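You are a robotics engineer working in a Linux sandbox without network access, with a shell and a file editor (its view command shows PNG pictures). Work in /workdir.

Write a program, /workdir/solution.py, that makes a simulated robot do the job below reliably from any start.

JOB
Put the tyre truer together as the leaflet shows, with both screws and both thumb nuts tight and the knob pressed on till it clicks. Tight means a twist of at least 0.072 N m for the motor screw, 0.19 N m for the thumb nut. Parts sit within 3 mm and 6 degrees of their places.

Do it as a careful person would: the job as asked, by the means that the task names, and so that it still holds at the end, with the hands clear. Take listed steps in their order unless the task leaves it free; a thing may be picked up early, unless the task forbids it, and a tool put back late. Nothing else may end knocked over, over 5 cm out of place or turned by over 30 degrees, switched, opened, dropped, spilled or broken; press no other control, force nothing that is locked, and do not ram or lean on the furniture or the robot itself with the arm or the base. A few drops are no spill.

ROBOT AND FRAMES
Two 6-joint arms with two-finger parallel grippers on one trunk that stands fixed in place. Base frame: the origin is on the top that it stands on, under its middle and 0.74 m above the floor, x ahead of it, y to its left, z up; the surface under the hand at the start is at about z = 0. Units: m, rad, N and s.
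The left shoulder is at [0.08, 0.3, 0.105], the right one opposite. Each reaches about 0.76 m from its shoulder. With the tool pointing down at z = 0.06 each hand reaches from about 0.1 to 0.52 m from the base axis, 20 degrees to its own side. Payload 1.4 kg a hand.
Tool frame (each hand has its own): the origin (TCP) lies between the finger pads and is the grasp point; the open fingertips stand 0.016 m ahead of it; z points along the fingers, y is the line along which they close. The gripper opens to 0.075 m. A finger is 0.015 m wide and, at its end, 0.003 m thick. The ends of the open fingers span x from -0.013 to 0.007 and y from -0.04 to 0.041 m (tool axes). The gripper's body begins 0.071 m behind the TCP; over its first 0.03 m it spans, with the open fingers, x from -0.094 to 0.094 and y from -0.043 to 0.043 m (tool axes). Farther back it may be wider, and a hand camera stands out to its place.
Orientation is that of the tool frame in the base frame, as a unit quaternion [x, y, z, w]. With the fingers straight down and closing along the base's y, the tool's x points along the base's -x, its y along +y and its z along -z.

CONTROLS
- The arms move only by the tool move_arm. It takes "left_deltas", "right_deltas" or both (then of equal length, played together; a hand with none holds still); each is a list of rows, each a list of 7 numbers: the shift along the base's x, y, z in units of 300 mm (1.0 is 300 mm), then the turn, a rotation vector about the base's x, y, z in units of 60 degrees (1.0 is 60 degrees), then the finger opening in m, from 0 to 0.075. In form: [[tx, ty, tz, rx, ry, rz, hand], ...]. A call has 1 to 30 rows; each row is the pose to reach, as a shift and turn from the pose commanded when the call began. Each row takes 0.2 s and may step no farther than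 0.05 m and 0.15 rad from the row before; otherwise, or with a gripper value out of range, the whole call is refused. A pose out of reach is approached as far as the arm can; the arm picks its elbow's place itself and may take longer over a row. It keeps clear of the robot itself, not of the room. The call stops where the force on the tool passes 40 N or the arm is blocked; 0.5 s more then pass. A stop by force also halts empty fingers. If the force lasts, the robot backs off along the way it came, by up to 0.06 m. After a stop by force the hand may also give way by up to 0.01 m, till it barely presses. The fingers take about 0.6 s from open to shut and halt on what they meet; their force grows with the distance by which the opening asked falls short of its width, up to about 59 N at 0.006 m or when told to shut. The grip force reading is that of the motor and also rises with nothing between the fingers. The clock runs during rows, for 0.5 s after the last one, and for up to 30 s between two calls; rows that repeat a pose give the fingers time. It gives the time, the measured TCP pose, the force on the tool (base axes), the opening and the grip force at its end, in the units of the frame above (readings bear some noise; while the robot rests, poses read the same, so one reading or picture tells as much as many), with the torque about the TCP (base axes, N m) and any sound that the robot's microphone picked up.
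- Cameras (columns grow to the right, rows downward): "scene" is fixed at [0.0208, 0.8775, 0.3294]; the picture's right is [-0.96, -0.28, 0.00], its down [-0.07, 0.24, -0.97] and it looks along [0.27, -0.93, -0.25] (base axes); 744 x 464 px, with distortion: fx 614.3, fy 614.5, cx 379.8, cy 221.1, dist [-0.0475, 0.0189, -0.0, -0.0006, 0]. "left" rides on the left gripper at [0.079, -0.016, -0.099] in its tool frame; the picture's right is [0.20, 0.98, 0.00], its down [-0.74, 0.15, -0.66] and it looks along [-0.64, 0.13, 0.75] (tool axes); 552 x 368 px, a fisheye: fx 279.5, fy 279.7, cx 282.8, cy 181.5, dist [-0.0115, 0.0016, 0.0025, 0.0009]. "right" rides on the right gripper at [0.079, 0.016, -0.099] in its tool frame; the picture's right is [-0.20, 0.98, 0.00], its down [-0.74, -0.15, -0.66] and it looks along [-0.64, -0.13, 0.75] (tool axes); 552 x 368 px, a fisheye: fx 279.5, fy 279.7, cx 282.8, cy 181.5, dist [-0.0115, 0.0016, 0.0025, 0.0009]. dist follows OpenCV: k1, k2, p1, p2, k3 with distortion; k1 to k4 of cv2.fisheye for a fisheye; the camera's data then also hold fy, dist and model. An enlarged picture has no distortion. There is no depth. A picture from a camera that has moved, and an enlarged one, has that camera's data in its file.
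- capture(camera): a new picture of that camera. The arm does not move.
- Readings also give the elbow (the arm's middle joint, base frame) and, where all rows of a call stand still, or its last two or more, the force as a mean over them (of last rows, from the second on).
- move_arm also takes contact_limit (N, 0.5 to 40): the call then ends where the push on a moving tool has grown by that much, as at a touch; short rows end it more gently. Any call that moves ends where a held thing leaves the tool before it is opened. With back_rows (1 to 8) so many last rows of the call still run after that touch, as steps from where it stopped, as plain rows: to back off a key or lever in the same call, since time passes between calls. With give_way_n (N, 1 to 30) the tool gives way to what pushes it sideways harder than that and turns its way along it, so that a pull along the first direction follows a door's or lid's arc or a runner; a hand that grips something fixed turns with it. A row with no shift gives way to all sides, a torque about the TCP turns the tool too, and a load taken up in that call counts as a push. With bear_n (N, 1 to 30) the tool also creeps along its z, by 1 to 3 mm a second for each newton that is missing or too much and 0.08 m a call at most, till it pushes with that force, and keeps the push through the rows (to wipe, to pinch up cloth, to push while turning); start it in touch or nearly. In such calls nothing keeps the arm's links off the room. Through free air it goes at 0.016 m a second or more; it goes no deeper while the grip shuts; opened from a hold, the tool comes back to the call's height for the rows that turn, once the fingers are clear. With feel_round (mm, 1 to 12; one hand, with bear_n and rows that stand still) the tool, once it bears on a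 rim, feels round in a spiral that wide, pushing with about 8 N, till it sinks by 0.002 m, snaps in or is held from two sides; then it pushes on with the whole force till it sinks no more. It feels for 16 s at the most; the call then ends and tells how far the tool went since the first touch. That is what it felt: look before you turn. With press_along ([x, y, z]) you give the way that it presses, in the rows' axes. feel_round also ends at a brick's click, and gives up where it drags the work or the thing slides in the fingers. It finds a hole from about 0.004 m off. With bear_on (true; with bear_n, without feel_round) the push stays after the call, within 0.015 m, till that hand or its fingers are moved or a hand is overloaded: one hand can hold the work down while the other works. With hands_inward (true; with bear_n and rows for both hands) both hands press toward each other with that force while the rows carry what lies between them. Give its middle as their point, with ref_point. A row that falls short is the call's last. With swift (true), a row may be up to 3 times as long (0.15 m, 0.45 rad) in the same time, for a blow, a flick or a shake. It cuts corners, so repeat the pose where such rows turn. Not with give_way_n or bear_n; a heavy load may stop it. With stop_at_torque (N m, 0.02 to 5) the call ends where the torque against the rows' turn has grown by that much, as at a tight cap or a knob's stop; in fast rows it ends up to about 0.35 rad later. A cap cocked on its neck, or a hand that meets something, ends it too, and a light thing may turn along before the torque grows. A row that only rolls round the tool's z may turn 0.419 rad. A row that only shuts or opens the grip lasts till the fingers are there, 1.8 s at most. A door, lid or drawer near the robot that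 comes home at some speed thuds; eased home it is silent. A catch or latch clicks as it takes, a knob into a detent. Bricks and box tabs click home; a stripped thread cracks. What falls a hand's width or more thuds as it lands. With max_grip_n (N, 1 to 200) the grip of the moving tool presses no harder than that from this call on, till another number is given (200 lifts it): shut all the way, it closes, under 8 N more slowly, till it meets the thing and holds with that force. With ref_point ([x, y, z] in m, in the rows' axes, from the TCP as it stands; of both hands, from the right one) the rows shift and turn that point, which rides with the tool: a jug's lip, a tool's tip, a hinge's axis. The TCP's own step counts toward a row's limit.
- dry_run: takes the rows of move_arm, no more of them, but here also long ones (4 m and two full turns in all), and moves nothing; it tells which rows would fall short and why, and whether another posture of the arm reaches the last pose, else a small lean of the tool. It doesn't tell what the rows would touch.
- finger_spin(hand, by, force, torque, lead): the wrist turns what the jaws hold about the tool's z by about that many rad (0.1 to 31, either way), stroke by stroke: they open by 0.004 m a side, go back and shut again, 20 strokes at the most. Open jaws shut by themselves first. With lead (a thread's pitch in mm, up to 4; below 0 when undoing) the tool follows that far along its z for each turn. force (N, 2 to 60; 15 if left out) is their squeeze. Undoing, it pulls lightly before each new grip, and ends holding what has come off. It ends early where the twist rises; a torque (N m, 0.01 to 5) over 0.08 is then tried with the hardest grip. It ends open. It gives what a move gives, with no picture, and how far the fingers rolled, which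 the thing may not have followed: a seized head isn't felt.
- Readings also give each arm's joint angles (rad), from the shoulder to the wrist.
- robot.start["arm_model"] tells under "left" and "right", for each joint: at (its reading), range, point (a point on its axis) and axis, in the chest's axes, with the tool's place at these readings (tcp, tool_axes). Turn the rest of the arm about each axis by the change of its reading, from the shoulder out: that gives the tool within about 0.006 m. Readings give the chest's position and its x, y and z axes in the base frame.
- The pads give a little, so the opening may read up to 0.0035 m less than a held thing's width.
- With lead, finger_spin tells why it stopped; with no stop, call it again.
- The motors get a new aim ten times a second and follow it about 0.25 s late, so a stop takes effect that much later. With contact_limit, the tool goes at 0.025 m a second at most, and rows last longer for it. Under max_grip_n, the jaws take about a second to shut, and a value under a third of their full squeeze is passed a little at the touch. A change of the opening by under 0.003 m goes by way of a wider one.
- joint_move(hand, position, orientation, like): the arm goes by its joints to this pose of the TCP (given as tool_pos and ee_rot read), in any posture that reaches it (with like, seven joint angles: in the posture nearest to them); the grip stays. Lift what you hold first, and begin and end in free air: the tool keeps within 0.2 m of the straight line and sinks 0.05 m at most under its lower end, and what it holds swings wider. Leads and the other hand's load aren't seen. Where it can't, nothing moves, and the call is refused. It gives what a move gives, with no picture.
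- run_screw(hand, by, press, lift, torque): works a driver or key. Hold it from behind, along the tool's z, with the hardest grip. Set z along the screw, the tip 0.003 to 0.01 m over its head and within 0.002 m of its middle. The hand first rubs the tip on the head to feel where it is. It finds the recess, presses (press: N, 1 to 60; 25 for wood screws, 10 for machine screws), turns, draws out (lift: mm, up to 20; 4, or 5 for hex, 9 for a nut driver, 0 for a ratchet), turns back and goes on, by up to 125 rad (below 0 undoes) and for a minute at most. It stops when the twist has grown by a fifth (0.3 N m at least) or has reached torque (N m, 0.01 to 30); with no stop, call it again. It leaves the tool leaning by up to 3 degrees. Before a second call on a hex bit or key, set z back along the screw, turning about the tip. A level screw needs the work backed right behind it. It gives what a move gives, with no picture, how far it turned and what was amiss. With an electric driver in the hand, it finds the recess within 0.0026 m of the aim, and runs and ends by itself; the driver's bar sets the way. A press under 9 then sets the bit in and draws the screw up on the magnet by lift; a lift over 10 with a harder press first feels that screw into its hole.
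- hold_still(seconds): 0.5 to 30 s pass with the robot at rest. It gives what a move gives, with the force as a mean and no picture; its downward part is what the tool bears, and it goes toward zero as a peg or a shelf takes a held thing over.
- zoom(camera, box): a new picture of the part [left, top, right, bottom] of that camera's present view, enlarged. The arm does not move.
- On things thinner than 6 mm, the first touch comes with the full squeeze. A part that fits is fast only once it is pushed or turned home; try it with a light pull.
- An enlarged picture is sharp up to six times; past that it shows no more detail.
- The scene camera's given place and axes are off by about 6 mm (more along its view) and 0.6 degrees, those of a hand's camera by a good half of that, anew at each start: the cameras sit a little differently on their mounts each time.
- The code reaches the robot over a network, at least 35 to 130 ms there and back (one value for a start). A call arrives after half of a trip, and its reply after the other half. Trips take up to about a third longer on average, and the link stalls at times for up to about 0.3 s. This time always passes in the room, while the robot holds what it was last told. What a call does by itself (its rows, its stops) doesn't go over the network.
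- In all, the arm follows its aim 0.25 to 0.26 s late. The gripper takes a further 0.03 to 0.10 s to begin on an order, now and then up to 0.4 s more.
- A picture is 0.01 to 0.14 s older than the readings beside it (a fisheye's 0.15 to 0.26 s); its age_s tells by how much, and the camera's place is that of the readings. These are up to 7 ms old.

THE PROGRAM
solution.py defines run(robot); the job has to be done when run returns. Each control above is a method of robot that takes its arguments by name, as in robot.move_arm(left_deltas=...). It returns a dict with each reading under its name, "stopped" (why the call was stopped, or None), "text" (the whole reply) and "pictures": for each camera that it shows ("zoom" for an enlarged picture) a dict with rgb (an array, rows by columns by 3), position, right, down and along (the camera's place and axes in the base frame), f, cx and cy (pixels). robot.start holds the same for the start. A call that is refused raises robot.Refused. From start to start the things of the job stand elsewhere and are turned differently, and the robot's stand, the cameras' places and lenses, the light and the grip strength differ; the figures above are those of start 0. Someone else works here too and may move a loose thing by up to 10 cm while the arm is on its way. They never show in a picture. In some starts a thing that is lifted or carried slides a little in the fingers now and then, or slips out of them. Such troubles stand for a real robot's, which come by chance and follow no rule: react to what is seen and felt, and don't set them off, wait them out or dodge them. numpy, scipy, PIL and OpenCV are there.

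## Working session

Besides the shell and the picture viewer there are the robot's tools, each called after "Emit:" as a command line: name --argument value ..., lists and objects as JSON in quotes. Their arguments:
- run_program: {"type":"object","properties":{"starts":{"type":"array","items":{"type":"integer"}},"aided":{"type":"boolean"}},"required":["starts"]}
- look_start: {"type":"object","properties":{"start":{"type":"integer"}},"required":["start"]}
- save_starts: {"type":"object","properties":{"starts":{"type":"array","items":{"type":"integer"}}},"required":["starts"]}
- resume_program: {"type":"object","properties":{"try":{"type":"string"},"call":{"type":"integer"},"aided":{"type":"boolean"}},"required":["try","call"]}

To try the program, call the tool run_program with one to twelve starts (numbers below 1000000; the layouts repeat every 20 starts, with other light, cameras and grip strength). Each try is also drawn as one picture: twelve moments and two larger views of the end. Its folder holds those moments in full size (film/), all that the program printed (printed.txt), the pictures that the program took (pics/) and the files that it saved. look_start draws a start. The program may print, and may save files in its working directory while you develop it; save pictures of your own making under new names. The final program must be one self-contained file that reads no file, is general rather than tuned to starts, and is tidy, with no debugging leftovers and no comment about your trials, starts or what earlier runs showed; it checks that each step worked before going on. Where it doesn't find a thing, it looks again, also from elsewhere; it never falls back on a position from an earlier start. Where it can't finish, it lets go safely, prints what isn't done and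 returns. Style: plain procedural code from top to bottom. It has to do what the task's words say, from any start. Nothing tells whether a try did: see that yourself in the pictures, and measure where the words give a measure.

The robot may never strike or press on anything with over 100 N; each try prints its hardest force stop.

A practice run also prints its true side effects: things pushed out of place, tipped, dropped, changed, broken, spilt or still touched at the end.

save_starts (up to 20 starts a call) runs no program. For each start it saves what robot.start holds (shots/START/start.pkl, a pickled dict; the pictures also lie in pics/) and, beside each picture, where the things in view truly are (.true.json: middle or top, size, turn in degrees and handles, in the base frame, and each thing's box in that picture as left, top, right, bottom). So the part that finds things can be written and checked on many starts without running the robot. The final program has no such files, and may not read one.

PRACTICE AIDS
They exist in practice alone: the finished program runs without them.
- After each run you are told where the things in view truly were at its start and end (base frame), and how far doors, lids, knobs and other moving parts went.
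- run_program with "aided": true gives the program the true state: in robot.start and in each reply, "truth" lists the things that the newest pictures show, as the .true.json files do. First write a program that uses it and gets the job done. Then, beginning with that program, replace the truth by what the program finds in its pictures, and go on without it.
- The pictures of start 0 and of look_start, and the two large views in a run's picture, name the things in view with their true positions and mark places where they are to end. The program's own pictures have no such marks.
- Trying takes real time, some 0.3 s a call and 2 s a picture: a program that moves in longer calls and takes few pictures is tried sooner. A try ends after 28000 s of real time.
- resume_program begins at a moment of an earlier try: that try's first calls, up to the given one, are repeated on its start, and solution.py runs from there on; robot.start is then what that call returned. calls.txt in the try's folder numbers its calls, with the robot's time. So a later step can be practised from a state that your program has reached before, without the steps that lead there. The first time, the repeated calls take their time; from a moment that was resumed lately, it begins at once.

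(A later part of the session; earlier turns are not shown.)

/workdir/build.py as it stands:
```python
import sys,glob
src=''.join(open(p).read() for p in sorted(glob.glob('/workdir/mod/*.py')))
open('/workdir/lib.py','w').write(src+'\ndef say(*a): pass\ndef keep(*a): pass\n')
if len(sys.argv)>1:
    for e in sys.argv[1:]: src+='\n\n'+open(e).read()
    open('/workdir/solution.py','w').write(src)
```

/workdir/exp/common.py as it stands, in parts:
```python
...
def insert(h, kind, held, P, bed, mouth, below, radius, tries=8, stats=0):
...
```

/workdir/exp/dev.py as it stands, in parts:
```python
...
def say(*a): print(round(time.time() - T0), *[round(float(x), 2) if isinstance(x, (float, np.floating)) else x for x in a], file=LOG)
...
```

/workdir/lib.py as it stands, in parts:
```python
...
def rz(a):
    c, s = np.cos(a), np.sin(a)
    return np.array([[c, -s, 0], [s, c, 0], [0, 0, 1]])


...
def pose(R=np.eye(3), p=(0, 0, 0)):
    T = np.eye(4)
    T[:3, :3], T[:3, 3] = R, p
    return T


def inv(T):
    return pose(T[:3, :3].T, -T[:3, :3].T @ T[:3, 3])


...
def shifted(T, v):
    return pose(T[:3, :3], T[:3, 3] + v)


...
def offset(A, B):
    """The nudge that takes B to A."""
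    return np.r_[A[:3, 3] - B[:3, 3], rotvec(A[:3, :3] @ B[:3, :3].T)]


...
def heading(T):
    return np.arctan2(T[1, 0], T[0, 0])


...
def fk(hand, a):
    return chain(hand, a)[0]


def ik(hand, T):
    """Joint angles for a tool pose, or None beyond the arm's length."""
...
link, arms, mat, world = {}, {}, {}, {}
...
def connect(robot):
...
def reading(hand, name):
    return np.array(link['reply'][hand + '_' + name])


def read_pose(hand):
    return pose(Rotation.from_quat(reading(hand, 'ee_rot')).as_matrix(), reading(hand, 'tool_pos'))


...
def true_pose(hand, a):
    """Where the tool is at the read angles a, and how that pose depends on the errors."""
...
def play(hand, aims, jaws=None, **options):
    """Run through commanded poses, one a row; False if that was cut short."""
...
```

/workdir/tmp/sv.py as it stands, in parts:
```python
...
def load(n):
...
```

```bash
cd /workdir; cat runs/034*/log.txt | cut -c1-200
```

```text
0 [[-2.58309, 3.01942], [-1.53589, 2.05949], [0.0, 0.0], [0.03491, 3.05433], [-1.53589, 1.53589], [0.03491, 3.10669], [-2.05949, 2.05949]]
1 [-0.1   0.5  -0.45 -0.3   0.    0.  ] ik [-0.099, 0.501, -0.448, -0.298, 0.0, 0.0] q [-0.099, 0.503, -0.45, -0.297, 0.0, 0.0] F [-10.1   2.6  -4.9] z 139.6 True
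3 [-0.62  0.6  -0.6  -0.3   0.    0.  ] ik [-0.616, 0.601, -0.61, -0.294, -0.0, 0.001] q [-0.616, 0.6, -0.609, -0.295, 0.0, 0.002] F [-3.2  2.6 -2.3] z 142.4 True
4 [-0.62  0.7  -0.7  -0.3   0.    0.  ] ik [-0.618, 0.702, -0.711, -0.3, -0.0, 0.001] q [-0.62, 0.7, -0.705, -0.304, 0.0, 0.002] F [-3.4  3.3 -2.5] z 126.1 True
5 [-0.62  0.7  -0.7  -0.09  0.    0.  ] ik [-0.621, 0.702, -0.706, -0.118, -0.001, 0.002] q [-0.621, 0.702, -0.705, -0.119, -0.002, 0.0] F [-2.4  0.6 -2.7] z 123.4 True
7 [-0.62  0.95 -0.97 -0.09  0.    0.  ] ik [-0.618, 0.967, -0.999, -0.177, -0.001, -0.001] q [-0.618, 0.96, -0.986, -0.185, 0.0, 0.0] F [-6.2  4.3 -4.8] z 78.1 True
9 [-0.62  0.95 -0.97 -0.3   0.    0.  ] ik [-0.62, 0.962, -1.001, -0.278, 0.005, -0.0] q [-0.62, 0.958, -0.993, -0.283, 0.003, 0.0] F [0.9 0.1 0.8] z 83.1 True
12 [-0.62  0.7  -0.7  -0.3   0.    1.02] ik [-0.619, 0.708, -0.704, -0.297, 0.0, 1.013] q [-0.618, 0.71, -0.705, -0.297, 0.0, 1.014] F [ 2.9 -1.6  1.3] z 127.5 True
13 [-0.62  0.7  -0.7  -0.09  0.    1.02] ik [-0.619, 0.7, -0.694, -0.12, -0.0, 1.02] q [-0.62, 0.702, -0.697, -0.119, 0.0, 1.019] F [-0.8  0.3 -1.2] z 124.0 True
15 [-0.62  0.95 -0.97 -0.09  0.    1.02] ik [-0.619, 0.953, -0.966, -0.179, -0.001, 1.02] q [-0.62, 0.956, -0.969, -0.176, 0.0, 1.021] F [ 2.8 -1.6 -0.5] z 80.4 True
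16 [-0.62  0.95 -0.97 -0.3   0.    1.02] ik [-0.621, 0.959, -0.984, -0.294, 0.004, 1.022] q [-0.62, 0.96, -0.986, -0.293, 0.003, 1.021] F [ 6.5 -5.3  3.2] z 87.3 True
22 [-0.62  0.7  -0.7  -0.3   0.   -1.  ] ik [-0.619, 0.705, -0.698, -0.305, -0.002, -1.0] q [-0.62, 0.707, -0.702, -0.302, -0.002, -1.0] F [ 1.3 -0.8  0.5] z 127.4 True
23 [-0.62  0.7  -0.7  -0.09  0.   -1.  ] ik [-0.62, 0.699, -0.693, -0.122, -0.002, -1.002] q [-0.62, 0.702, -0.697, -0.121, -0.002, -1.002] F [ 2.6 -2.1  0.9] z 123.7 True
25 [-0.62  0.95 -0.97 -0.09  0.   -1.  ] ik [-0.62, 0.931, -0.938, -0.171, -0.004, -1.001] q [-0.621, 0.932, -0.939, -0.173, -0.004, -1.002] F [-8.7  5.8 -3.8] z 83.4 True
26 [-0.62  0.95 -0.97 -0.3   0.   -1.  ] ik [-0.619, 0.947, -0.971, -0.291, 0.0, -1.001] q [-0.62, 0.944, -0.965, -0.295, 0.002, -1.0] F [-2.9  2.2 -0.4] z 89.0 True
31 [-0.62  0.7  -0.7  -0.3   0.    0.6 ] ik [-0.621, 0.706, -0.696, -0.301, -0.0, 0.596] q [-0.621, 0.707, -0.697, -0.3, 0.0, 0.597] F [ 4.  -2.2  1.4] z 122.7 True
33 [-0.62  0.7  -0.7  -0.09  0.    0.6 ] ik [-0.62, 0.698, -0.699, -0.12, -0.001, 0.6] q [-0.62, 0.7, -0.702, -0.119, -0.002, 0.599] F [-2.2  0.9 -1.9] z 124.3 True
34 [-0.62  0.95 -0.97 -0.09  0.    0.6 ] ik [-0.619, 0.954, -0.975, -0.181, -0.003, 0.597] q [-0.62, 0.951, -0.971, -0.185, -0.002, 0.599] F [-8.8  6.8 -6.4] z 80.1 True
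36 [-0.62  0.95 -0.97 -0.3   0.    0.6 ] ik [-0.62, 0.949, -0.98, -0.294, 0.001, 0.599] q [-0.62, 0.951, -0.983, -0.292, 0.002, 0.599] F [-3.8  3.2 -1.6] z 86.8 True
37 [-0.62  0.7  -0.7  -0.3   0.    0.8 ] ik [-0.622, 0.712, -0.711, -0.289, -0.0, 0.798] q [-0.623, 0.71, -0.709, -0.292, 0.0, 0.798] F [-3.2  3.3 -1.8] z 125.5 True
38 [-0.62  0.7  -0.7  -0.09  0.    0.8 ] ik [-0.62, 0.707, -0.708, -0.118, -0.003, 0.797] q [-0.62, 0.705, -0.705, -0.119, -0.004, 0.798] F [ 2.6 -2.6  0.4] z 123.7 True
40 [-0.62  0.95 -0.97 -0.09  0.    0.8 ] ik [-0.619, 0.949, -0.972, -0.181, -0.002, 0.797] q [-0.62, 0.949, -0.972, -0.182, -0.002, 0.798] F [-11.9   8.7  -6.2] z 82.8 True
41 [-0.62  0.95 -0.97 -0.3   0.    0.8 ] ik [-0.62, 0.963, -1.007, -0.277, 0.003, 0.8] q [-0.62, 0.963, -1.006, -0.279, 0.002, 0.799] F [-4.6  3.3 -2.6] z 88.4 True
43 [-0.62  0.7  -0.7  -0.3   0.    1.3 ] ik [-0.619, 0.715, -0.716, -0.286, -0.001, 1.294] q [-0.62, 0.712, -0.711, -0.29, 0.0, 1.293] F [ 3.  -2.5  2.2] z 130.5 True
45 [-0.62  0.7  -0.7  -0.09  0.    1.3 ] ik [-0.621, 0.703, -0.702, -0.119, -0.004, 1.298] q [-0.62, 0.703, -0.7, -0.121, -0.004, 1.299] F [ 0.9 -0.1 -0.8] z 125.9 True
46 [-0.62  0.95 -0.97 -0.09  0.    1.3 ] ik [-0.62, 0.938, -0.952, -0.176, -0.001, 1.3] q [-0.62, 0.939, -0.953, -0.176, -0.004, 1.299] F [-6.6  4.6 -4.8] z 86.0 True
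47 [-0.62  0.95 -0.97 -0.3   0.    1.3 ] ik [-0.619, 0.952, -0.968, -0.297, 0.002, 1.3] q [-0.62, 0.953, -0.967, -0.297, 0.002, 1.302] F [ 2.1 -2.   0.3] z 89.4 True
51 [-0.62  0.7  -0.7  -0.09  0.    0.  ] ik [-0.62, 0.707, -0.702, -0.119, -0.001, 0.003] q [-0.62, 0.709, -0.704, -0.119, -0.002, 0.002] F [ 2.3 -2.9  0.3] z 120.4 True
53 [-0.62  0.7  -0.7  -0.09  0.    0.  ] ik [-0.62, 0.707, -0.703, -0.119, -0.001, 0.003] q [-0.62, 0.709, -0.702, -0.119, -0.002, 0.002] F [ 2.2 -2.   0.7] z 120.5 True
54 [-0.62  0.7  -0.7  -0.09  0.    0.2 ] ik [-0.622, 0.698, -0.687, -0.116, -0.0, 0.194] q [-0.621, 0.696, -0.684, -0.119, 0.0, 0.195] F [-1.2 -0.3 -0.5] z 120.9 True
55 [-0.62  0.7  -0.7  -0.09  0.    0.4 ] ik [-0.62, 0.696, -0.693, -0.12, 0.001, 0.397] q [-0.62, 0.696, -0.695, -0.119, 0.0, 0.396] F [-3.7  1.7 -1. ] z 123.2 True
56 [-0.62  0.7  -0.7  -0.09  0.    0.6 ] ik [-0.62, 0.698, -0.691, -0.118, -0.001, 0.6] q [-0.621, 0.698, -0.69, -0.119, 0.0, 0.6] F [-1.7  1.8 -1.8] z 122.5 True
58 [-0.62  0.7  -0.7  -0.09  0.    0.8 ] ik [-0.619, 0.701, -0.702, -0.117, 0.001, 0.798] q [-0.62, 0.7, -0.698, -0.119, 0.0, 0.796] F [-0.4  0.2 -1.5] z 124.6 True
60 [-0.62  0.7  -0.7  -0.09  0.    1.  ] ik [-0.621, 0.7, -0.699, -0.118, 0.001, 0.997] q [-0.62, 0.7, -0.698, -0.119, 0.0, 0.997] F [-2.7  2.5 -2.6] z 125.0 True
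62 [-0.62  0.7  -0.7  -0.09  0.    1.2 ] ik [-0.621, 0.7, -0.701, -0.119, 0.0, 1.194] q [-0.621, 0.7, -0.7, -0.121, -0.002, 1.194] F [-0.9  0.7 -0.5] z 126.4 True
63 [-0.62  0.7  -0.7  -0.09  0.    1.4 ] ik [-0.621, 0.7, -0.697, -0.116, -0.0, 1.397] q [-0.621, 0.698, -0.693, -0.119, 0.0, 1.396] F [-2.3  1.4 -2.2] z 126.6 True
64 [-0.62  0.7  -0.7  -0.09  0.    1.6 ] ik [-0.62, 0.696, -0.686, -0.119, -0.001, 1.594] q [-0.62, 0.696, -0.686, -0.121, 0.0, 1.595] F [-1.6  0.7 -1.9] z 126.2 True
65 [-0.62  0.7  -0.7  -0.09  0.    1.8 ] ik [-0.62, 0.697, -0.696, -0.119, 0.0, 1.795] q [-0.62, 0.698, -0.697, -0.121, 0.0, 1.794] F [-3.7  2.5 -2.3] z 129.4 True
65 END t 95.6 cpu 0.77
```

```bash
cd /workdir; cat > exp/j4.py <<'E'
def main(robot):
    connect(robot); h='right'
    def go(b):
        a=ik(h,arms[h]['aim']); n=int(np.abs(np.array(b)-a).max()/0.05)+1
        ok=play(h,[fk(h,c) for c in np.linspace(a,b,n+1)[1:]]+[fk(h,np.array(b))]*2)
        q=reading(h,'joint angles')
        say(np.array(b)[1:4],'q',np.array([q[1],q[3]-np.pi/2,q[4]-np.pi/2]).round(3).tolist(),'F',reading(h,'force'),'M',reading(h,'wrist_torque'),'z',read_pose(h)[2,3]*1e3,ok)
    for a1,a2 in [(0.2,-0.1),(0.4,-0.3),(0.4,-0.5),(0.6,-0.5),(0.6,-0.7),(0.6,-0.9),(0.8,-1.0),(0.8,-0.8),(0.9,-0.9),(0.95,-1.0),(0.95,-1.15)]:
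        for a3 in (-0.2,-0.12,-0.05): go([0,a1,a2,a3,0,0])
E
python build.py exp/dev.py exp/j4.py
```

```text
(no output)
```

Emit:
run_program --starts '[24,28,27]'

```text
start 24: the program ran to its end; ended at 52 s after 33 calls; force stops 1, the hardest at 40 N; side effects: none; picture: runs/035_start24/film.png
truly, at the start (base frame, m): truer motor middle [0.449, 0.046, 0.027], turned -132.0 degrees; wheel spindle middle [0.433, -0.27, 0.021], turned -117.0 degrees; spindle clamp middle [0.233, -0.396, 0.016], turned -137.0 degrees; abrasive block middle [0.462, -0.471, 0.025], turned 71.0 degrees; motor screw middle [0.247, 0.058, 0.014], turned 121.0 degrees; motor screw middle [0.345, 0.048, 0.014], turned 99.0 degrees; thumb nut middle [0.375, -0.004, 0.013], turned -27.0 degrees; thumb nut middle [0.354, -0.262, 0.013], turned 125.0 degrees; speed knob middle [0.377, 0.044, 0.014], turned 76.0 degrees; stubby screwdriver middle [0.389, 0.171, 0.054], turned 76.0 degrees; truer bed middle [0.378, -0.125, 0.043], turned -90.0 degrees; truer work board middle [0.37, -0.125, 0.02], turned -90.0 degrees; truer leaflet middle [0.642, -0.125, 0.133], turned -90.0 degrees; red tape gun middle [0.199, 0.692, 0.029], turned 2.0 degrees
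truly, at the end (base frame, m): truer motor middle [0.449, 0.046, 0.027], turned -132.0 degrees; wheel spindle middle [0.433, -0.27, 0.021], turned -117.0 degrees; spindle clamp middle [0.233, -0.396, 0.016], turned -137.0 degrees; abrasive block middle [0.462, -0.471, 0.025], turned 71.0 degrees; motor screw middle [0.247, 0.058, 0.014], turned 121.0 degrees; motor screw middle [0.345, 0.048, 0.014], turned 99.0 degrees; thumb nut middle [0.375, -0.004, 0.013], turned -27.0 degrees; thumb nut middle [0.354, -0.262, 0.013], turned 125.0 degrees; speed knob middle [0.377, 0.044, 0.014], turned 76.0 degrees; stubby screwdriver middle [0.389, 0.171, 0.054], turned 76.0 degrees; truer leaflet middle [0.645, -0.126, 0.133], turned -89.0 degrees; truer bed middle [0.378, -0.125, 0.043], turned -90.0 degrees; truer work board middle [0.37, -0.125, 0.02], turned -90.0 degrees; red tape gun middle [0.199, 0.692, 0.029], turned 2.0 degrees

start 28: the program ran to its end; ended at 52 s after 33 calls; force stops 0; side effects: none; picture: runs/035_start28/film.png
truly, at the start (base frame, m): truer motor middle [0.223, 0.22, 0.027], turned 156.0 degrees; wheel spindle middle [0.477, -0.19, 0.021], turned -152.0 degrees; spindle clamp middle [0.37, -0.215, 0.016], turned 60.0 degrees; abrasive block middle [0.463, -0.326, 0.025], turned 2.0 degrees; motor screw middle [0.319, 0.348, 0.014], turned 174.0 degrees; motor screw middle [0.255, 0.137, 0.014], turned -104.0 degrees; thumb nut middle [0.197, -0.175, 0.009], turned 122.0 degrees; thumb nut middle [0.219, 0.048, 0.013], turned -61.0 degrees; speed knob middle [0.255, 0.34, 0.014], turned -112.0 degrees; stubby screwdriver middle [0.389, 0.321, 0.054], turned 76.0 degrees; truer bed middle [0.378, 0.025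, 0.043], turned -90.0 degrees; truer work board middle [0.37, 0.025, 0.02], turned -90.0 degrees; truer leaflet middle [0.642, 0.025, 0.133], turned -90.0 degrees
truly, at the end (base frame, m): truer motor middle [0.223, 0.22, 0.027], turned 156.0 degrees; wheel spindle middle [0.477, -0.19, 0.021], turned -152.0 degrees; spindle clamp middle [0.37, -0.215, 0.016], turned 60.0 degrees; abrasive block middle [0.474, -0.267, 0.025], turned -9.0 degrees; motor screw middle [0.319, 0.348, 0.014], turned 174.0 degrees; motor screw middle [0.255, 0.137, 0.014], turned -104.0 degrees; thumb nut middle [0.197, -0.175, 0.009], turned 122.0 degrees; thumb nut middle [0.219, 0.048, 0.013], turned -61.0 degrees; speed knob middle [0.255, 0.34, 0.014], turned -112.0 degrees; stubby screwdriver middle [0.389, 0.321, 0.054], turned 76.0 degrees; truer bed middle [0.378, 0.025, 0.043], turned -90.0 degrees; truer work board middle [0.37, 0.025, 0.02], turned -90.0 degrees; truer leaflet middle [0.642, 0.025, 0.133], turned -90.0 degrees

start 27: the program ran to its end; ended at 50 s after 33 calls; force stops 0; side effects: none; picture: runs/035_start27/film.png
truly, at the start (base frame, m): truer motor middle [0.203, 0.075, 0.027], turned 62.0 degrees; wheel spindle middle [0.39, -0.128, 0.021], turned 2.0 degrees; spindle clamp middle [0.36, -0.2, 0.016], turned 14.0 degrees; abrasive block middle [0.277, -0.273, 0.025], turned -76.0 degrees; motor screw middle [0.344, 0.305, 0.014], turned -151.0 degrees; thumb nut middle [0.495, -0.176, 0.013], turned 21.0 degrees; thumb nut middle [0.087, -0.083, 0.007], turned 23.0 degrees; speed knob middle [0.441, 0.171, 0.014], turned 5.0 degrees; stubby screwdriver middle [0.387, 0.317, 0.054], turned 66.0 degrees; truer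 bed middle [0.378, 0.025, 0.043], turned -90.0 degrees; truer work board middle [0.37, 0.025, 0.02], turned -90.0 degrees; truer leaflet middle [0.642, 0.025, 0.133], turned -90.0 degrees
truly, at the end (base frame, m): truer motor middle [0.203, 0.075, 0.027], turned 62.0 degrees; wheel spindle middle [0.39, -0.128, 0.021], turned 2.0 degrees; spindle clamp middle [0.36, -0.2, 0.016], turned 14.0 degrees; abrasive block middle [0.277, -0.273, 0.025], turned -76.0 degrees; motor screw middle [0.344, 0.305, 0.014], turned -151.0 degrees; thumb nut middle [0.495, -0.176, 0.013], turned 21.0 degrees; thumb nut middle [0.087, -0.083, 0.007], turned 23.0 degrees; speed knob middle [0.441, 0.171, 0.014], turned 5.0 degrees; stubby screwdriver middle [0.387, 0.317, 0.054], turned 66.0 degrees; truer bed middle [0.378, 0.025, 0.043], turned -90.0 degrees; truer work board middle [0.37, 0.025, 0.02], turned -90.0 degrees; truer leaflet middle [0.642, 0.025, 0.133], turned -90.0 degrees
```

```bash
cd /workdir; for d in runs/035*; do echo $d; cat $d/log.txt | cut -c1-130; done
```

```text
runs/035_start24
1 [ 0.2 -0.1 -0.2] q [0.208, -0.105, -0.197] F [ 2.8 -0.2  2. ] M [ 0.    0.08 -0.04] z 154.5 True
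2 [ 0.2  -0.1  -0.12] q [0.202, -0.103, -0.126] F [2.1 0.5 0.8] M [-0.03 -0.03 -0.02] z 157.3 True
3 [ 0.2  -0.1  -0.05] q [0.202, -0.1, -0.068] F [ 0.6 -0.5  0.2] M [ 0.   -0.08 -0.02] z 159.8 True
4 [ 0.4 -0.3 -0.2] q [0.393, -0.286, -0.203] F [-7.8 -0.1 -4.7] M [0.01 0.04 0.03] z 139.2 True
6 [ 0.4  -0.3  -0.12] q [0.396, -0.293, -0.131] F [0.5 0.7 0.6] M [ 0.   -0.03 -0.01] z 141.9 True
7 [ 0.4  -0.3  -0.05] q [0.398, -0.297, -0.086] F [-2.2  0.3 -2.3] M [ 0.   -0.23 -0.03] z 143.7 True
9 [ 0.4 -0.5 -0.2] q [0.4, -0.492, -0.197] F [-2.6  0.  -1.6] M [0.   0.03 0.01] z 187.3 True
10 [ 0.4  -0.5  -0.12] q [0.4, -0.494, -0.133] F [0.7 0.4 0.4] M [ 0.   -0.02 -0.02] z 186.6 True
12 [ 0.4  -0.5  -0.05] q [0.401, -0.499, -0.093] F [-1.8 -0.6 -2.4] M [ 0.03 -0.23 -0.01] z 187.3 True
13 [ 0.6 -0.5 -0.2] q [0.588, -0.484, -0.208] F [0.6 0.5 0.4] M [0.02 0.01 0.01] z 115.2 True
15 [ 0.6  -0.5  -0.12] q [0.597, -0.498, -0.128] F [ 1.2 -0.2  0.6] M [ 0.01 -0.03  0.  ] z 117.8 True
16 [ 0.6  -0.5  -0.05] q [0.597, -0.499, -0.107] F [-9.  -0.4 -5.6] M [ 0.   -0.45 -0.02] z 118.6 True
18 [ 0.6 -0.7 -0.2] q [0.604, -0.705, -0.194] F [-9.9  1.1 -5.6] M [-0.04 -0.01  0.06] z 164.1 True
19 [ 0.6  -0.7  -0.12] q [0.602, -0.695, -0.126] F [-4.5 -0.2 -3.1] M [-0.04 -0.09  0.04] z 161.3 True
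20 [ 0.6  -0.7  -0.05] q [0.602, -0.702, -0.117] F [ 1.6  0.3 -0.6] M [ 0.   -0.41 -0.04] z 162.6 True
22 [ 0.6 -0.9 -0.2] q [0.599, -0.892, -0.208] F [11.  -0.4  6.8] M [0.02 0.07 0.03] z 219.5 True
24 [ 0.6  -0.9  -0.12] q [0.597, -0.887, -0.142] F [ 4.2 -0.7  2.3] M [-0.02 -0.09  0.03] z 214.3 True
25 [ 0.6  -0.9  -0.05] q [0.602, -0.903, -0.14] F [-3.9  0.9 -5.3] M [-0.01 -0.63  0.02] z 216.4 True
27 [ 0.8 -1.  -0.2] q [0.794, -0.981, -0.213] F [ 3.9 -0.3  1.7] M [-0.02  0.04 -0.02] z 155.5 True
28 [ 0.8  -1.   -0.12] q [0.794, -0.986, -0.192] F [-5.2  0.2 -3.9] M [ 0.   -0.45  0.  ] z 156.8 True
30 [ 0.8  -1.   -0.05] q [0.794, -0.99, -0.187] F [-5.7  0.2 -6.4] M [-0.02 -0.93  0.  ] z 157.1 True
31 [ 0.8 -0.8 -0.2] q [0.794, -0.777, -0.211] F [3.3 0.  1.1] M [0.   0.01 0.  ] z 101.8 True
33 [ 0.8  -0.8  -0.12] q [0.792, -0.791, -0.152] F [-0.5  0.6 -0.9] M [ 0.   -0.18  0.  ] z 105.3 True
34 [ 0.8  -0.8  -0.05] q [0.799, -0.805, -0.149] F [-0.7 -0.5 -1.5] M [-0.02 -0.66  0.02] z 105.9 True
36 [ 0.9 -0.9 -0.2] q [0.908, -0.925, -0.194] F [-1.7  0.4  0.1] M [-0.02  0.01  0.02] z 87.8 True
37 [ 0.9  -0.9  -0.12] q [0.918, -0.937, -0.189] F [ 1.   0.  -0.8] M [-0.01 -0.59  0.01] z 86.2 True
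38 [ 0.9  -0.9  -0.05] q [0.913, -0.911, -0.18] F [-10.1  -0.6  -7. ] M [ 0.01 -0.99  0.03] z 81.3 True
40 [ 0.95 -1.   -0.2 ] q [0.941, -0.995, -0.222] F [-5.9 -0.4 -2.5] M [ 0.05 -0.15  0.03] z 90.4 True
42 [ 0.95 -1.   -0.12] q [0.937, -0.979, -0.208] F [-6.5  0.3 -4.1] M [ 0.01 -0.57 -0.02] z 87.7 True
43 [ 0.95 -1.   -0.05] q [0.939, -0.988, -0.208] F [-9.2  0.3 -6.3] M [ 0.02 -1.16  0.02] z 89.7 True
45 [ 0.95 -1.15 -0.2 ] q [0.941, -1.122, -0.309] F [-23.7  -0.3 -12.3] M [ 0.02 -0.86  0.03] z 131.1 True
46 CUT stopped in row 3 (right hand): the force on the tool passed its limit at 40 N (the readings are from after the stop); the c
46 [ 0.95 -1.15 -0.12] q [0.965, -1.089, -0.309] F [ 5.8 -1.1  0.6] M [ 0.04 -0.14 -0.01] z 108.6 False
49 [ 0.95 -1.15 -0.05] q [0.935, -1.124, -0.269] F [-4.8  1.  -7.1] M [ 0.02 -1.49  0.02] z 131.8 True
49 END t 52.0 cpu 0.67
runs/035_start27
2 [ 0.2 -0.1 -0.2] q [0.204, -0.1, -0.204] F [2.4 0.7 1.5] M [-0.01  0.02  0.03] z 153.8 True
2 [ 0.2  -0.1  -0.12] q [0.204, -0.101, -0.126] F [2.1 0.7 0.3] M [ 0.   -0.05 -0.03] z 156.8 True
3 [ 0.2  -0.1  -0.05] q [0.202, -0.101, -0.051] F [ 0.2  0.3 -0.9] M [ 0.   -0.05  0.02] z 160.7 True
5 [ 0.4 -0.3 -0.2] q [0.396, -0.297, -0.194] F [-3.4  0.2 -2.1] M [ 0.01  0.01 -0.02] z 140.7 True
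7 [ 0.4  -0.3  -0.12] q [0.398, -0.3, -0.119] F [0.  0.3 1.1] M [-0.03  0.   -0.02] z 143.4 True
8 [ 0.4  -0.3  -0.05] q [0.398, -0.299, -0.054] F [ 0.9 -0.2  0.8] M [ 0.01 -0.04  0.03] z 145.9 True
10 [ 0.4 -0.5 -0.2] q [0.405, -0.501, -0.197] F [-0.8 -0.4 -1.1] M [0.03 0.03 0.03] z 188.1 True
11 [ 0.4  -0.5  -0.12] q [0.405, -0.506, -0.119] F [-2.7 -0.2 -2.1] M [-0.01 -0.02  0.02] z 187.8 True
13 [ 0.4  -0.5  -0.05] q [0.405, -0.505, -0.049] F [-0.4  0.3 -1.2] M [0.01 0.   0.  ] z 187.6 True
14 [ 0.6 -0.5 -0.2] q [0.592, -0.496, -0.194] F [-2.6 -0.3  0.1] M [0.   0.04 0.02] z 116.8 True
16 [ 0.6  -0.5  -0.12] q [0.595, -0.489, -0.131] F [-0.2 -0.3 -0.2] M [ 0.03 -0.03  0.01] z 115.9 True
17 [ 0.6  -0.5  -0.05] q [0.593, -0.484, -0.061] F [-1.7  0.4 -1.6] M [ 0.02 -0.01 -0.02] z 118.9 True
19 [ 0.6 -0.7 -0.2] q [0.604, -0.7, -0.196] F [-0.7  0.2 -0.9] M [ 0.   -0.02  0.01] z 162.9 True
20 [ 0.6  -0.7  -0.12] q [0.6, -0.695, -0.124] F [-11.4   0.7  -6.9] M [-0.01 -0.09 -0.01] z 161.5 True
21 [ 0.6  -0.7  -0.05] q [0.602, -0.7, -0.058] F [2.2 0.1 1. ] M [-0.01 -0.03 -0.01] z 162.2 True
23 [ 0.6 -0.9 -0.2] q [0.597, -0.887, -0.201] F [3.  0.3 2.4] M [-0.04  0.06  0.  ] z 218.6 True
25 [ 0.6  -0.9  -0.12] q [0.593, -0.887, -0.128] F [ 3.4 -0.5  2.2] M [ 0.   -0.01  0.  ] z 214.4 True
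26 [ 0.6  -0.9  -0.05] q [0.59, -0.876, -0.067] F [2.9 0.1 2.4] M [0.02 0.01 0.03] z 210.4 True
28 [ 0.8 -1.  -0.2] q [0.791, -0.988, -0.204] F [-4.8 -0.4 -2.4] M [ 0.01  0.   -0.02] z 159.2 True
29 [ 0.8  -1.   -0.12] q [0.801, -1.009, -0.117] F [-4.4 -0.4 -2. ] M [-0.02 -0.04  0.01] z 155.7 True
31 [ 0.8  -1.   -0.05] q [0.798, -0.988, -0.089] F [ 2.4 -0.6  1.5] M [ 0.   -0.19  0.  ] z 151.6 True
33 [ 0.8 -0.8 -0.2] q [0.796, -0.787, -0.204] F [-3.  -0.8 -2.5] M [-0.01  0.   -0.01] z 103.5 True
34 [ 0.8  -0.8  -0.12] q [0.801, -0.81, -0.115] F [ 2.6 -0.3  1.2] M [-0.04 -0.02 -0.05] z 106.7 True
35 [ 0.8  -0.8  -0.05] q [0.801, -0.794, -0.068] F [ 3.9 -0.9  0.8] M [ 0.   -0.05 -0.02] z 104.8 True
37 [ 0.9 -0.9 -0.2] q [0.892, -0.892, -0.204] F [-4.6  0.4 -1.4] M [ 0.01 -0.03 -0.01] z 86.6 True
38 [ 0.9  -0.9  -0.12] q [0.897, -0.896, -0.124] F [-2.7 -0.5 -1.6] M [ 0.03 -0.03  0.01] z 85.3 True
39 [ 0.9  -0.9  -0.05] q [0.901, -0.897, -0.079] F [ 3.  -0.5 -0.7] M [ 0.   -0.17 -0.02] z 85.2 True
41 [ 0.95 -1.   -0.2 ] q [0.941, -0.985, -0.208] F [-13.2  -0.5  -3.6] M [ 0.03 -0.08  0.01] z 87.8 True
43 [ 0.95 -1.   -0.12] q [0.948, -0.992, -0.131] F [ 3.6 -0.3  1.1] M [-0.02 -0.03 -0.03] z 85.4 True
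44 [ 0.95 -1.   -0.05] q [0.946, -0.995, -0.094] F [-3.9  0.  -1.6] M [-0.03 -0.31 -0.01] z 87.3 True
45 [ 0.95 -1.15 -0.2 ] q [0.925, -1.091, -0.231] F [ 7.1 -0.6  2.6] M [ 0.01  0.06 -0.01] z 124.9 True
46 [ 0.95 -1.15 -0.12] q [0.932, -1.115, -0.14] F [-7.5  0.1 -3. ] M [ 0.03 -0.06 -0.01] z 123.8 True
49 [ 0.95 -1.15 -0.05] q [0.942, -1.124, -0.124] F [3.  0.1 0.4] M [ 0.   -0.38 -0.05] z 121.2 True
49 END t 50.4 cpu 0.84
runs/035_start28
2 [ 0.2 -0.1 -0.2] q [0.213, -0.115, -0.194] F [2.5 0.5 0.9] M [ 0.03  0.02 -0.03] z 154.9 True
3 [ 0.2  -0.1  -0.12] q [0.202, -0.101, -0.122] F [ 1.6 -0.2  0.5] M [ 0.01 -0.07  0.01] z 157.3 True
4 [ 0.2  -0.1  -0.05] q [0.201, -0.1, -0.054] F [ 1.3 -0.9  0.7] M [0.06 0.02 0.01] z 160.7 True
6 [ 0.4 -0.3 -0.2] q [0.394, -0.29, -0.203] F [-4.  -0.3 -2.5] M [ 0.05 -0.05 -0.01] z 139.7 True
8 [ 0.4  -0.3  -0.12] q [0.394, -0.292, -0.128] F [-0.9  0.1 -0.8] M [ 0.01 -0.04 -0.01] z 141.9 True
9 [ 0.4  -0.3  -0.05] q [0.396, -0.293, -0.058] F [ 0.  -0.2 -0.3] M [0.01 0.   0.01] z 145.2 True
11 [ 0.4 -0.5 -0.2] q [0.403, -0.503, -0.19] F [-1.8  0.1 -1.3] M [-0.05  0.04 -0.03] z 188.8 True
12 [ 0.4  -0.5  -0.12] q [0.403, -0.506, -0.121] F [-2.3 -0.6 -2.8] M [ 0.02 -0.04  0.  ] z 188.1 True
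14 [ 0.4  -0.5  -0.05] q [0.403, -0.506, -0.049] F [-8.9  0.3 -6.1] M [ 0.01 -0.07 -0.03] z 188.4 True
16 [ 0.6 -0.5 -0.2] q [0.592, -0.503, -0.197] F [ 2.4 -0.4  1.6] M [0.03 0.01 0.03] z 118.4 True
17 [ 0.6  -0.5  -0.12] q [0.599, -0.503, -0.124] F [-1.3 -0.2 -0.5] M [-0.01 -0.05  0.  ] z 117.9 True
18 [ 0.6  -0.5  -0.05] q [0.599, -0.498, -0.056] F [-2.1 -1.4 -0.3] M [ 0.03 -0.02  0.02] z 120.2 True
20 [ 0.6 -0.7 -0.2] q [0.599, -0.686, -0.201] F [-0.1  0.4  0.2] M [-0.03  0.03  0.02] z 161.8 True
21 [ 0.6  -0.7  -0.12] q [0.599, -0.691, -0.124] F [-2.5  0.6 -1.4] M [0.02 0.   0.03] z 161.5 True
23 [ 0.6  -0.7  -0.05] q [0.604, -0.711, -0.047] F [-3.2 -1.4 -2.8] M [ 0.03 -0.02 -0.02] z 163.6 True
24 [ 0.6 -0.9 -0.2] q [0.595, -0.882, -0.204] F [-0.2  0.3 -1.5] M [0.   0.02 0.01] z 217.6 True
26 [ 0.6  -0.9  -0.12] q [0.6, -0.906, -0.117] F [-0.5 -0.6 -1.2] M [-0.02 -0.03  0.02] z 216.8 True
27 [ 0.6  -0.9  -0.05] q [0.6, -0.906, -0.049] F [-1.5 -0.3 -1.5] M [ 0.   -0.04  0.02] z 213.1 True
29 [ 0.8 -1.  -0.2] q [0.792, -1.006, -0.194] F [4.  0.4 3.9] M [0.02 0.05 0.  ] z 162.8 True
30 [ 0.8  -1.   -0.12] q [0.796, -0.992, -0.128] F [-11.1   0.   -6.2] M [ 0.02 -0.09 -0.05] z 154.2 True
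32 [ 0.8  -1.   -0.05] q [0.799, -1.0, -0.058] F [ 5.5 -1.   3.7] M [ 0.    0.01 -0.02] z 152.8 True
33 [ 0.8 -0.8 -0.2] q [0.78, -0.782, -0.203] F [-7.1 -0.3 -1.1] M [-0.03  0.06  0.  ] z 108.6 True
34 [ 0.8  -0.8  -0.12] q [0.792, -0.793, -0.124] F [-3.4 -0.1 -2. ] M [ 0.   -0.02  0.05] z 106.6 True
35 [ 0.8  -0.8  -0.05] q [0.799, -0.805, -0.047] F [-2.1 -0.1 -0.6] M [-0.02 -0.06 -0.02] z 107.9 True
38 [ 0.9 -0.9 -0.2] q [0.895, -0.903, -0.194] F [ 1.1 -0.1  1.7] M [ 0.02  0.05 -0.04] z 88.1 True
40 [ 0.9  -0.9  -0.12] q [0.901, -0.901, -0.124] F [ 1.4 -0.3 -0.4] M [-0.04 -0.02  0.01] z 85.6 True
41 [ 0.9  -0.9  -0.05] q [0.895, -0.89, -0.061] F [ 1.6 -0.5  0.2] M [ 0.   -0.04 -0.01] z 86.0 True
42 [ 0.95 -1.   -0.2 ] q [0.955, -1.023, -0.19] F [5.1 0.5 2.3] M [0.02 0.01 0.  ] z 90.3 True
44 [ 0.95 -1.   -0.12] q [0.939, -0.976, -0.149] F [-3.9 -0.6 -1.7] M [ 0.   -0.07 -0.03] z 85.9 True
46 [ 0.95 -1.   -0.05] q [0.953, -1.002, -0.056] F [-12.7   0.4  -4.4] M [ 0.01 -0.07 -0.01] z 86.0 True
47 [ 0.95 -1.15 -0.2 ] q [0.981, -1.184, -0.173] F [ 9.4 -0.4  2.7] M [0.01 0.1  0.01] z 120.1 True
49 [ 0.95 -1.15 -0.12] q [0.948, -1.133, -0.135] F [ 5.7 -1.   1.9] M [ 0.   -0.01 -0.01] z 121.7 True
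51 [ 0.95 -1.15 -0.05] q [0.918, -1.093, -0.084] F [-14.2   0.7  -6.4] M [ 0.01 -0.13 -0.01] z 123.7 True
51 END t 51.6 cpu 0.66
```

```bash
cd /workdir/tmp; python - <<'E'
import sys,pickle;sys.path.insert(0,'/workdir')
from lib import *
np.set_printoptions(precision=3, suppress=True, linewidth=200)
D={(24,'right'):[(0,.202,-.1,-.068),(0,.398,-.297,-.086),(0,.401,-.499,-.093),(0,.597,-.499,-.107),(0,.602,-.702,-.117),(0,.602,-.903,-.14),(0,.794,-.99,-.187),(0,.799,-.805,-.149),(0,.913,-.911,-.18),(0,.939,-.988,-.208),(0,.935,-1.124,-.269)],
(27,'right'):[(0,.798,-.988,-.089),(0,.901,-.897,-.079),(0,.946,-.995,-.094),(0,.942,-1.124,-.124)],
(27,'left'):[(-.62,.702,-.705,-.119),(-.62,.956,-.969,-.176)]}
for (n,h),L in D.items():
    s=pickle.load(open(f'/workdir/runs/033_start{n}/step2.pkl','rb'))
    arms.update(s['arms']);mat.update(s['mat']);world.update(s['world'])
    m=mat['errors'][-3:];M=pose(rz(m[2]),[m[0],m[1],0]);print(n,h,m,mat['errors'][(h=='right')*22:][:22])
    for a in L:
        a=np.r_[a,0,0];T=true_pose(h,a)[0]
        print(a[:4],ik(h,inv(M)@T),offset(inv(M)@T,fk(h,a))*1e3)
E
```

```text
24 right [ 0.011 -0.002  0.032] [-0.043 -0.     0.006  0.072  0.034 -0.026  0.001  0.001  0.013  0.011  0.002 -0.001 -0.002 -0.005 -0.01  -0.001  0.001  0.    -0.    -0.003  0.002  0.002]
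[ 0.     0.202 -0.1   -0.068] [-0.045  0.202 -0.09  -0.005  0.033 -0.028] [-16.866  -4.583   2.085  32.686  72.214 -74.619]
[ 0.     0.398 -0.297 -0.086] [-0.045  0.399 -0.288 -0.022  0.033 -0.028] [-16.943  -7.017   1.741  33.271  73.699 -73.972]
[ 0.     0.401 -0.499 -0.093] [-0.044  0.401 -0.487 -0.026  0.033 -0.027] [-18.196  -8.505  -1.931  38.669  77.288 -66.09 ]
[ 0.     0.597 -0.499 -0.107] [-0.045  0.6   -0.493 -0.041  0.033 -0.027] [-17.055  -9.396   1.194  33.989  75.201 -73.134]
[ 0.     0.602 -0.702 -0.117] [-0.044  0.604 -0.693 -0.048  0.033 -0.027] [-18.189 -10.927  -2.617  39.246  78.841 -65.048]
[ 0.     0.602 -0.903 -0.14 ] [-0.044  0.601 -0.888 -0.071  0.033 -0.027] [-18.474 -12.134  -7.014  42.923  82.484 -55.349]
[ 0.     0.794 -0.99  -0.187] [-0.044  0.798 -0.984 -0.114  0.033 -0.026] [-18.443 -14.025  -6.188  42.196  82.608 -57.959]
[ 0.     0.799 -0.805 -0.149] [-0.045  0.805 -0.802 -0.078  0.033 -0.027] [-17.897 -12.553  -1.698  37.866  78.75  -67.589]
[ 0.     0.913 -0.911 -0.18 ] [-0.045  0.921 -0.913 -0.106  0.033 -0.027] [-18.013 -13.79   -2.303  38.406  79.647 -66.675]
[ 0.     0.939 -0.988 -0.208] [-0.045  0.948 -0.991 -0.132  0.033 -0.026] [-18.299 -14.635  -3.903  40.08   81.145 -63.416]
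[ 0.     0.935 -1.124 -0.269] [-0.045  0.944 -1.127 -0.19   0.034 -0.026] [-18.416 -16.019  -8.025  43.143  84.545 -54.628]
27 right [-0.004 -0.017 -0.012] [ 0.018 -0.009  0.008  0.028 -0.019 -0.108  0.001  0.001  0.004  0.027 -0.001 -0.    -0.001  0.    -0.009  0.     0.001 -0.    -0.001  0.     0.003  0.008]
[ 0.     0.798 -0.988 -0.089] [ 0.016  0.782 -0.957 -0.065 -0.018 -0.115] [-10.833   9.231  -1.382  11.503  38.944 -99.38 ]
[ 0.     0.901 -0.897 -0.079] [ 0.016  0.889 -0.871 -0.053 -0.019 -0.115] [-10.578   8.958   0.227 -12.454  38.263 -99.337]
[ 0.     0.946 -0.995 -0.094] [ 0.016  0.932 -0.964 -0.07  -0.018 -0.115] [-10.655   9.318  -0.486  -4.514  39.065 -99.893]
[ 0.     0.942 -1.124 -0.124] [ 0.016  0.921 -1.08  -0.106 -0.018 -0.115] [-10.728   9.805  -1.992  14.583  40.166 -99.029]
27 left [-0.004 -0.017 -0.012] [ 0.019 -0.002  0.     0.068 -0.039 -0.137  0.001  0.003  0.014 -0.005  0.001  0.    -0.001 -0.    -0.011  0.     0.001  0.001 -0.    -0.001 -0.007  0.009]
[-0.62   0.702 -0.705 -0.119] [-0.601  0.687 -0.668 -0.069 -0.033 -0.146] [ -10.47    17.932   -1.485   23.457   69.069 -129.467]
[-0.62   0.956 -0.969 -0.176] [-0.6    0.936 -0.917 -0.133 -0.033 -0.147] [  -9.849   19.287   -3.163   33.091   65.721 -130.878]
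```

```bash
cd /workdir/tmp; python - <<'E'
import sys,pickle,json;sys.path.insert(0,'/workdir')
from lib import *
from scipy.optimize import least_squares
np.set_printoptions(precision=3, suppress=True, linewidth=200)
for n in range(20,32):
    s=pickle.load(open(f'/workdir/runs/033_start{n}/step2.pkl','rb'))
    arms.update(s['arms']);mat.update(s['mat']);world.update(s['world'])
    m=mat['errors'][-3:];M=pose(rz(m[2]),[m[0],m[1],0]);B=inv(M)@world['board']
    T=json.load(open(f'/workdir/shots/{n-20}/pics/000_scene.true.json'))['things']
    b=[t for t in T if t['name']=='truer work board'][0]
    print(n,B[:2,3]*1e3,round(heading(B),3),b['centre'],b['yaw'])
D={(24,'right'):[(0,.202,-.1,-.068),(0,.398,-.297,-.086),(0,.401,-.499,-.093),(0,.597,-.499,-.107),(0,.602,-.702,-.117),(0,.602,-.903,-.14),(0,.794,-.99,-.187),(0,.799,-.805,-.149),(0,.913,-.911,-.18),(0,.939,-.988,-.208),(0,.935,-1.124,-.269)],
(27,'right'):[(0,.798,-.988,-.089),(0,.901,-.897,-.079),(0,.946,-.995,-.094),(0,.942,-1.124,-.124)],
(27,'left'):[(-.62,.702,-.705,-.119),(-.62,.956,-.969,-.176)]}
for (n,h),L in D.items():
    s=pickle.load(open(f'/workdir/runs/033_start{n}/step2.pkl','rb'))
    arms.update(s['arms']);mat.update(s['mat']);world.update(s['world'])
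    m=mat['errors'][-3:];M=pose(rz(m[2]),[m[0],m[1],0])
    def f(x):
        return np.array([ik(h,shifted(inv(M)@true_pose(h,np.r_[a,0,0])[0],rz(a[0])@[x[0],0,0]))[3]-x[1] for a in L])
    r=least_squares(f,[0,0],x_scale=[0.001,0.01]);print(n,h,r.x,r.fun)
E
```

```text
20 [380.574  71.551] -0.014 [0.37, 0.075, 0.02] -90.0
21 [315.981 -76.655] 0.002 [0.32, -0.075, 0.02] -90.0
22 [376.249 -13.847] 0.03 [0.37, -0.025, 0.02] -90.0
23 [370.941 -16.962] 0.017 [0.37, -0.025, 0.02] -90.0
24 [ 359.017 -133.721] -0.032 [0.37, -0.125, 0.02] -90.0
25 [316.929  81.001] 0.025 [0.32, 0.075, 0.02] -90.0
26 [362.035 -22.868] 0.003 [0.37, -0.025, 0.02] -90.0
27 [355.312  29.814] 0.012 [0.37, 0.025, 0.02] -90.0
28 [376.52   44.742] 0.053 [0.37, 0.025, 0.02] -90.0
29 [318.414 -74.6  ] 0.009 [0.32, -0.075, 0.02] -90.0
30 [314.045  26.179] -0.0 [0.32, 0.025, 0.02] -90.0
31 [366.722  77.466] 0.012 [0.37, 0.075, 0.02] -90.0Traceback (most recent call last):
  File "<stdin>", line 21, in <module>
    return func(*args, **kwargs)
    result = trf(vector_fun.fun, vector_fun.jac, x0, f0, J0, lb, ub, ftol, xtol,
                 gtol, max_nfev, x_scale, loss_function, tr_solver,
                 tr_options.copy(), verbose, callback=callback_wrapped)
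    return trf_no_bounds(
        fun, jac, x0, f0, J0, ftol, xtol, gtol, max_nfev, x_scale,
        loss_function, tr_solver, tr_options, verbose, callback=callback)
    f_new = fun(x_new)
    self._update_fun()
    ~~~~~~~~~~~~~~~~^^
    self.f = self.fun_wrapped(xp_copy(self.x))
             ~~~~~~~~~~~~~~~~^^^^^^^^^^^^^^^^^
    return np.atleast_1d(self.fun(x))
                         ~~~~~~~~^^^
    return self.f(x, *self.args, **self.kwargs)
           ~~~~~~^^^^^^^^^^^^^^^^^^^^^^^^^^^^^^
  File "<stdin>", line 20, in f
TypeError: 'NoneType' object is not subscriptable
```

```bash
cd /workdir/tmp; python - <<'E'
import sys,pickle,json;sys.path.insert(0,'/workdir')
from lib import *
np.set_printoptions(precision=3, suppress=True, linewidth=200)
D={(24,'right'):[(0,.202,-.1,-.068),(0,.398,-.297,-.086),(0,.401,-.499,-.093),(0,.597,-.499,-.107),(0,.602,-.702,-.117),(0,.602,-.903,-.14),(0,.794,-.99,-.187),(0,.799,-.805,-.149),(0,.913,-.911,-.18),(0,.939,-.988,-.208),(0,.935,-1.124,-.269)],
(27,'right'):[(0,.798,-.988,-.089),(0,.901,-.897,-.079),(0,.946,-.995,-.094),(0,.942,-1.124,-.124)],
(27,'left'):[(-.62,.702,-.705,-.119),(-.62,.956,-.969,-.176)]}
for (n,h),L in D.items():
    s=pickle.load(open(f'/workdir/runs/033_start{n}/step2.pkl','rb'))
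    arms.update(s['arms']);mat.update(s['mat']);world.update(s['world'])
    T=json.load(open(f'/workdir/shots/{n-20}/pics/000_scene.true.json'))['things']
    b=[t for t in T if t['name']=='truer work board'][0]
    M=pose(p=[*(world['board'][:2,3]-b['centre'][:2]),0])
    for a in L:
        a=np.r_[a,0,0];T=true_pose(h,a)[0]
        print(n,h,a[:4],ik(h,inv(M)@T),offset(inv(M)@T,fk(h,a))*1e3)
E
```

```text
24 right [ 0.     0.202 -0.1   -0.068] [-0.014  0.268 -0.172  0.011  0.033 -0.026] [ -0.389   2.778   2.085  31.52   72.717 -42.611]
24 right [ 0.     0.398 -0.297 -0.086] [-0.014  0.473 -0.395  0.011  0.033 -0.026] [ -0.415   2.068   1.741  32.081  74.211 -41.965]
24 right [ 0.     0.401 -0.499 -0.093] [-0.014  0.484 -0.61   0.013  0.033 -0.026] [ -1.64    1.787  -1.931  37.422  77.887 -34.086]
24 right [ 0.     0.597 -0.499 -0.107] [-0.014  0.689 -0.639  0.016  0.033 -0.026] [ -0.478   1.343   1.194  32.776  75.724 -41.128]
24 right [ 0.     0.602 -0.702 -0.117] [-0.014  0.717 -0.884  0.029  0.033 -0.026] [ -1.582   1.051  -2.617  37.974  79.449 -33.044]
24 right [ 0.     0.602 -0.903 -0.14 ] [-0.013  0.799 -1.249  0.092  0.034 -0.025] [ -1.845   0.876  -7.014  41.592  83.152 -23.348]
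24 right [ 0.     0.794 -0.99  -0.187] None [ -1.773   0.184  -6.188  40.863  83.263 -25.958]
24 right [ 0.     0.799 -0.805 -0.149] [-0.014  0.965 -1.099  0.058  0.033 -0.026] [ -1.255   0.441  -1.698  36.595  79.335 -35.585]
24 right [ 0.     0.913 -0.911 -0.18 ] None [ -1.344   0.027  -2.303  37.121  80.241 -34.672]
24 right [ 0.     0.939 -0.988 -0.208] None [ -1.613  -0.183  -3.903  38.771  81.766 -31.414]
24 right [ 0.     0.935 -1.124 -0.269] None [ -1.704  -0.441  -8.025  41.779  85.216 -22.627]
27 right [ 0.     0.798 -0.988 -0.089] [ 0.001  0.96  -1.297  0.097 -0.017 -0.112] [   0.044    2.59    -1.382   11.735   38.879 -111.233]
27 right [ 0.     0.901 -0.897 -0.079] [ 0.001  1.003 -1.086  0.047 -0.018 -0.112] [   0.297    2.501    0.227  -12.228   38.34  -111.19 ]
27 right [ 0.     0.946 -0.995 -0.094] None [   0.222    2.622   -0.486   -4.283   39.095 -111.746]
27 right [ 0.     0.942 -1.124 -0.124] None [   0.154    2.784   -1.992   14.822   40.083 -110.882]
27 left [-0.62   0.702 -0.705 -0.119] [-0.593  0.793 -0.85   0.009 -0.034 -0.166] [   4.732   12.679   -1.485   23.869   68.938 -141.317]
27 left [-0.62   0.956 -0.969 -0.176] None [   4.946   13.441   -3.163   33.484   65.532 -142.727]
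```

```bash
cd /workdir/tmp; python - <<'E'
import sys,pickle,json;sys.path.insert(0,'/workdir')
from lib import *
np.set_printoptions(precision=3, suppress=True, linewidth=200)
D={(24,'right'):[(0,.202,-.1,-.068),(0,.398,-.297,-.086),(0,.401,-.499,-.093),(0,.597,-.499,-.107),(0,.602,-.702,-.117),(0,.602,-.903,-.14),(0,.794,-.99,-.187),(0,.799,-.805,-.149),(0,.913,-.911,-.18),(0,.939,-.988,-.208),(0,.935,-1.124,-.269)],
(27,'right'):[(0,.798,-.988,-.089),(0,.901,-.897,-.079),(0,.946,-.995,-.094),(0,.942,-1.124,-.124)],
(27,'left'):[(-.62,.702,-.705,-.119),(-.62,.956,-.969,-.176)]}
for (n,h),L in D.items():
    s=pickle.load(open(f'/workdir/runs/033_start{n}/step2.pkl','rb'))
    arms.update(s['arms']);mat.update(s['mat']);world.update(s['world'])
    T=json.load(open(f'/workdir/shots/{n-20}/pics/000_scene.true.json'))['things']
    b=[t for t in T if t['name']=='truer work board'][0]
    M=pose(p=[*(world['board'][:2,3]-b['centre'][:2]),0])
    for name in ('true','read'):
      for d in np.arange(-0.018,0.016,0.002):
        r=[ik(h,shifted(inv(M)@true_pose(h,np.r_[a,0,0])[0] if name=='true' else fk(h,np.r_[a,0,0]),rz(a[0])@[d,0,0])) for a in L]
        if all(x is not None for x in r):
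            v=np.array([x[3] for x in r])
            if v.std()<0.02: print(n,h,name,round(d,3),v.mean().round(3),v.std().round(4),v)
E
```

```text
27 right true -0.01 -0.066 0.0177 [-0.058 -0.048 -0.063 -0.095]
27 right true -0.008 -0.045 0.0104 [-0.041 -0.033 -0.043 -0.062]
27 right read -0.0 -0.097 0.0168 [-0.089 -0.079 -0.094 -0.124]
27 right read 0.002 -0.073 0.0076 [-0.071 -0.064 -0.073 -0.085]
27 left true -0.01 -0.062 0.0183 [-0.044 -0.081]
27 left true -0.008 -0.046 0.0108 [-0.035 -0.056]
27 left true -0.006 -0.025 0.0003 [-0.025 -0.025]
27 left true -0.004 0.005 0.0198 [-0.014  0.025]
27 left read 0.004 -0.117 0.0165 [-0.101 -0.134]
27 left read 0.006 -0.098 0.0075 [-0.091 -0.106]
27 left read 0.008 -0.073 0.0072 [-0.08  -0.066]
```

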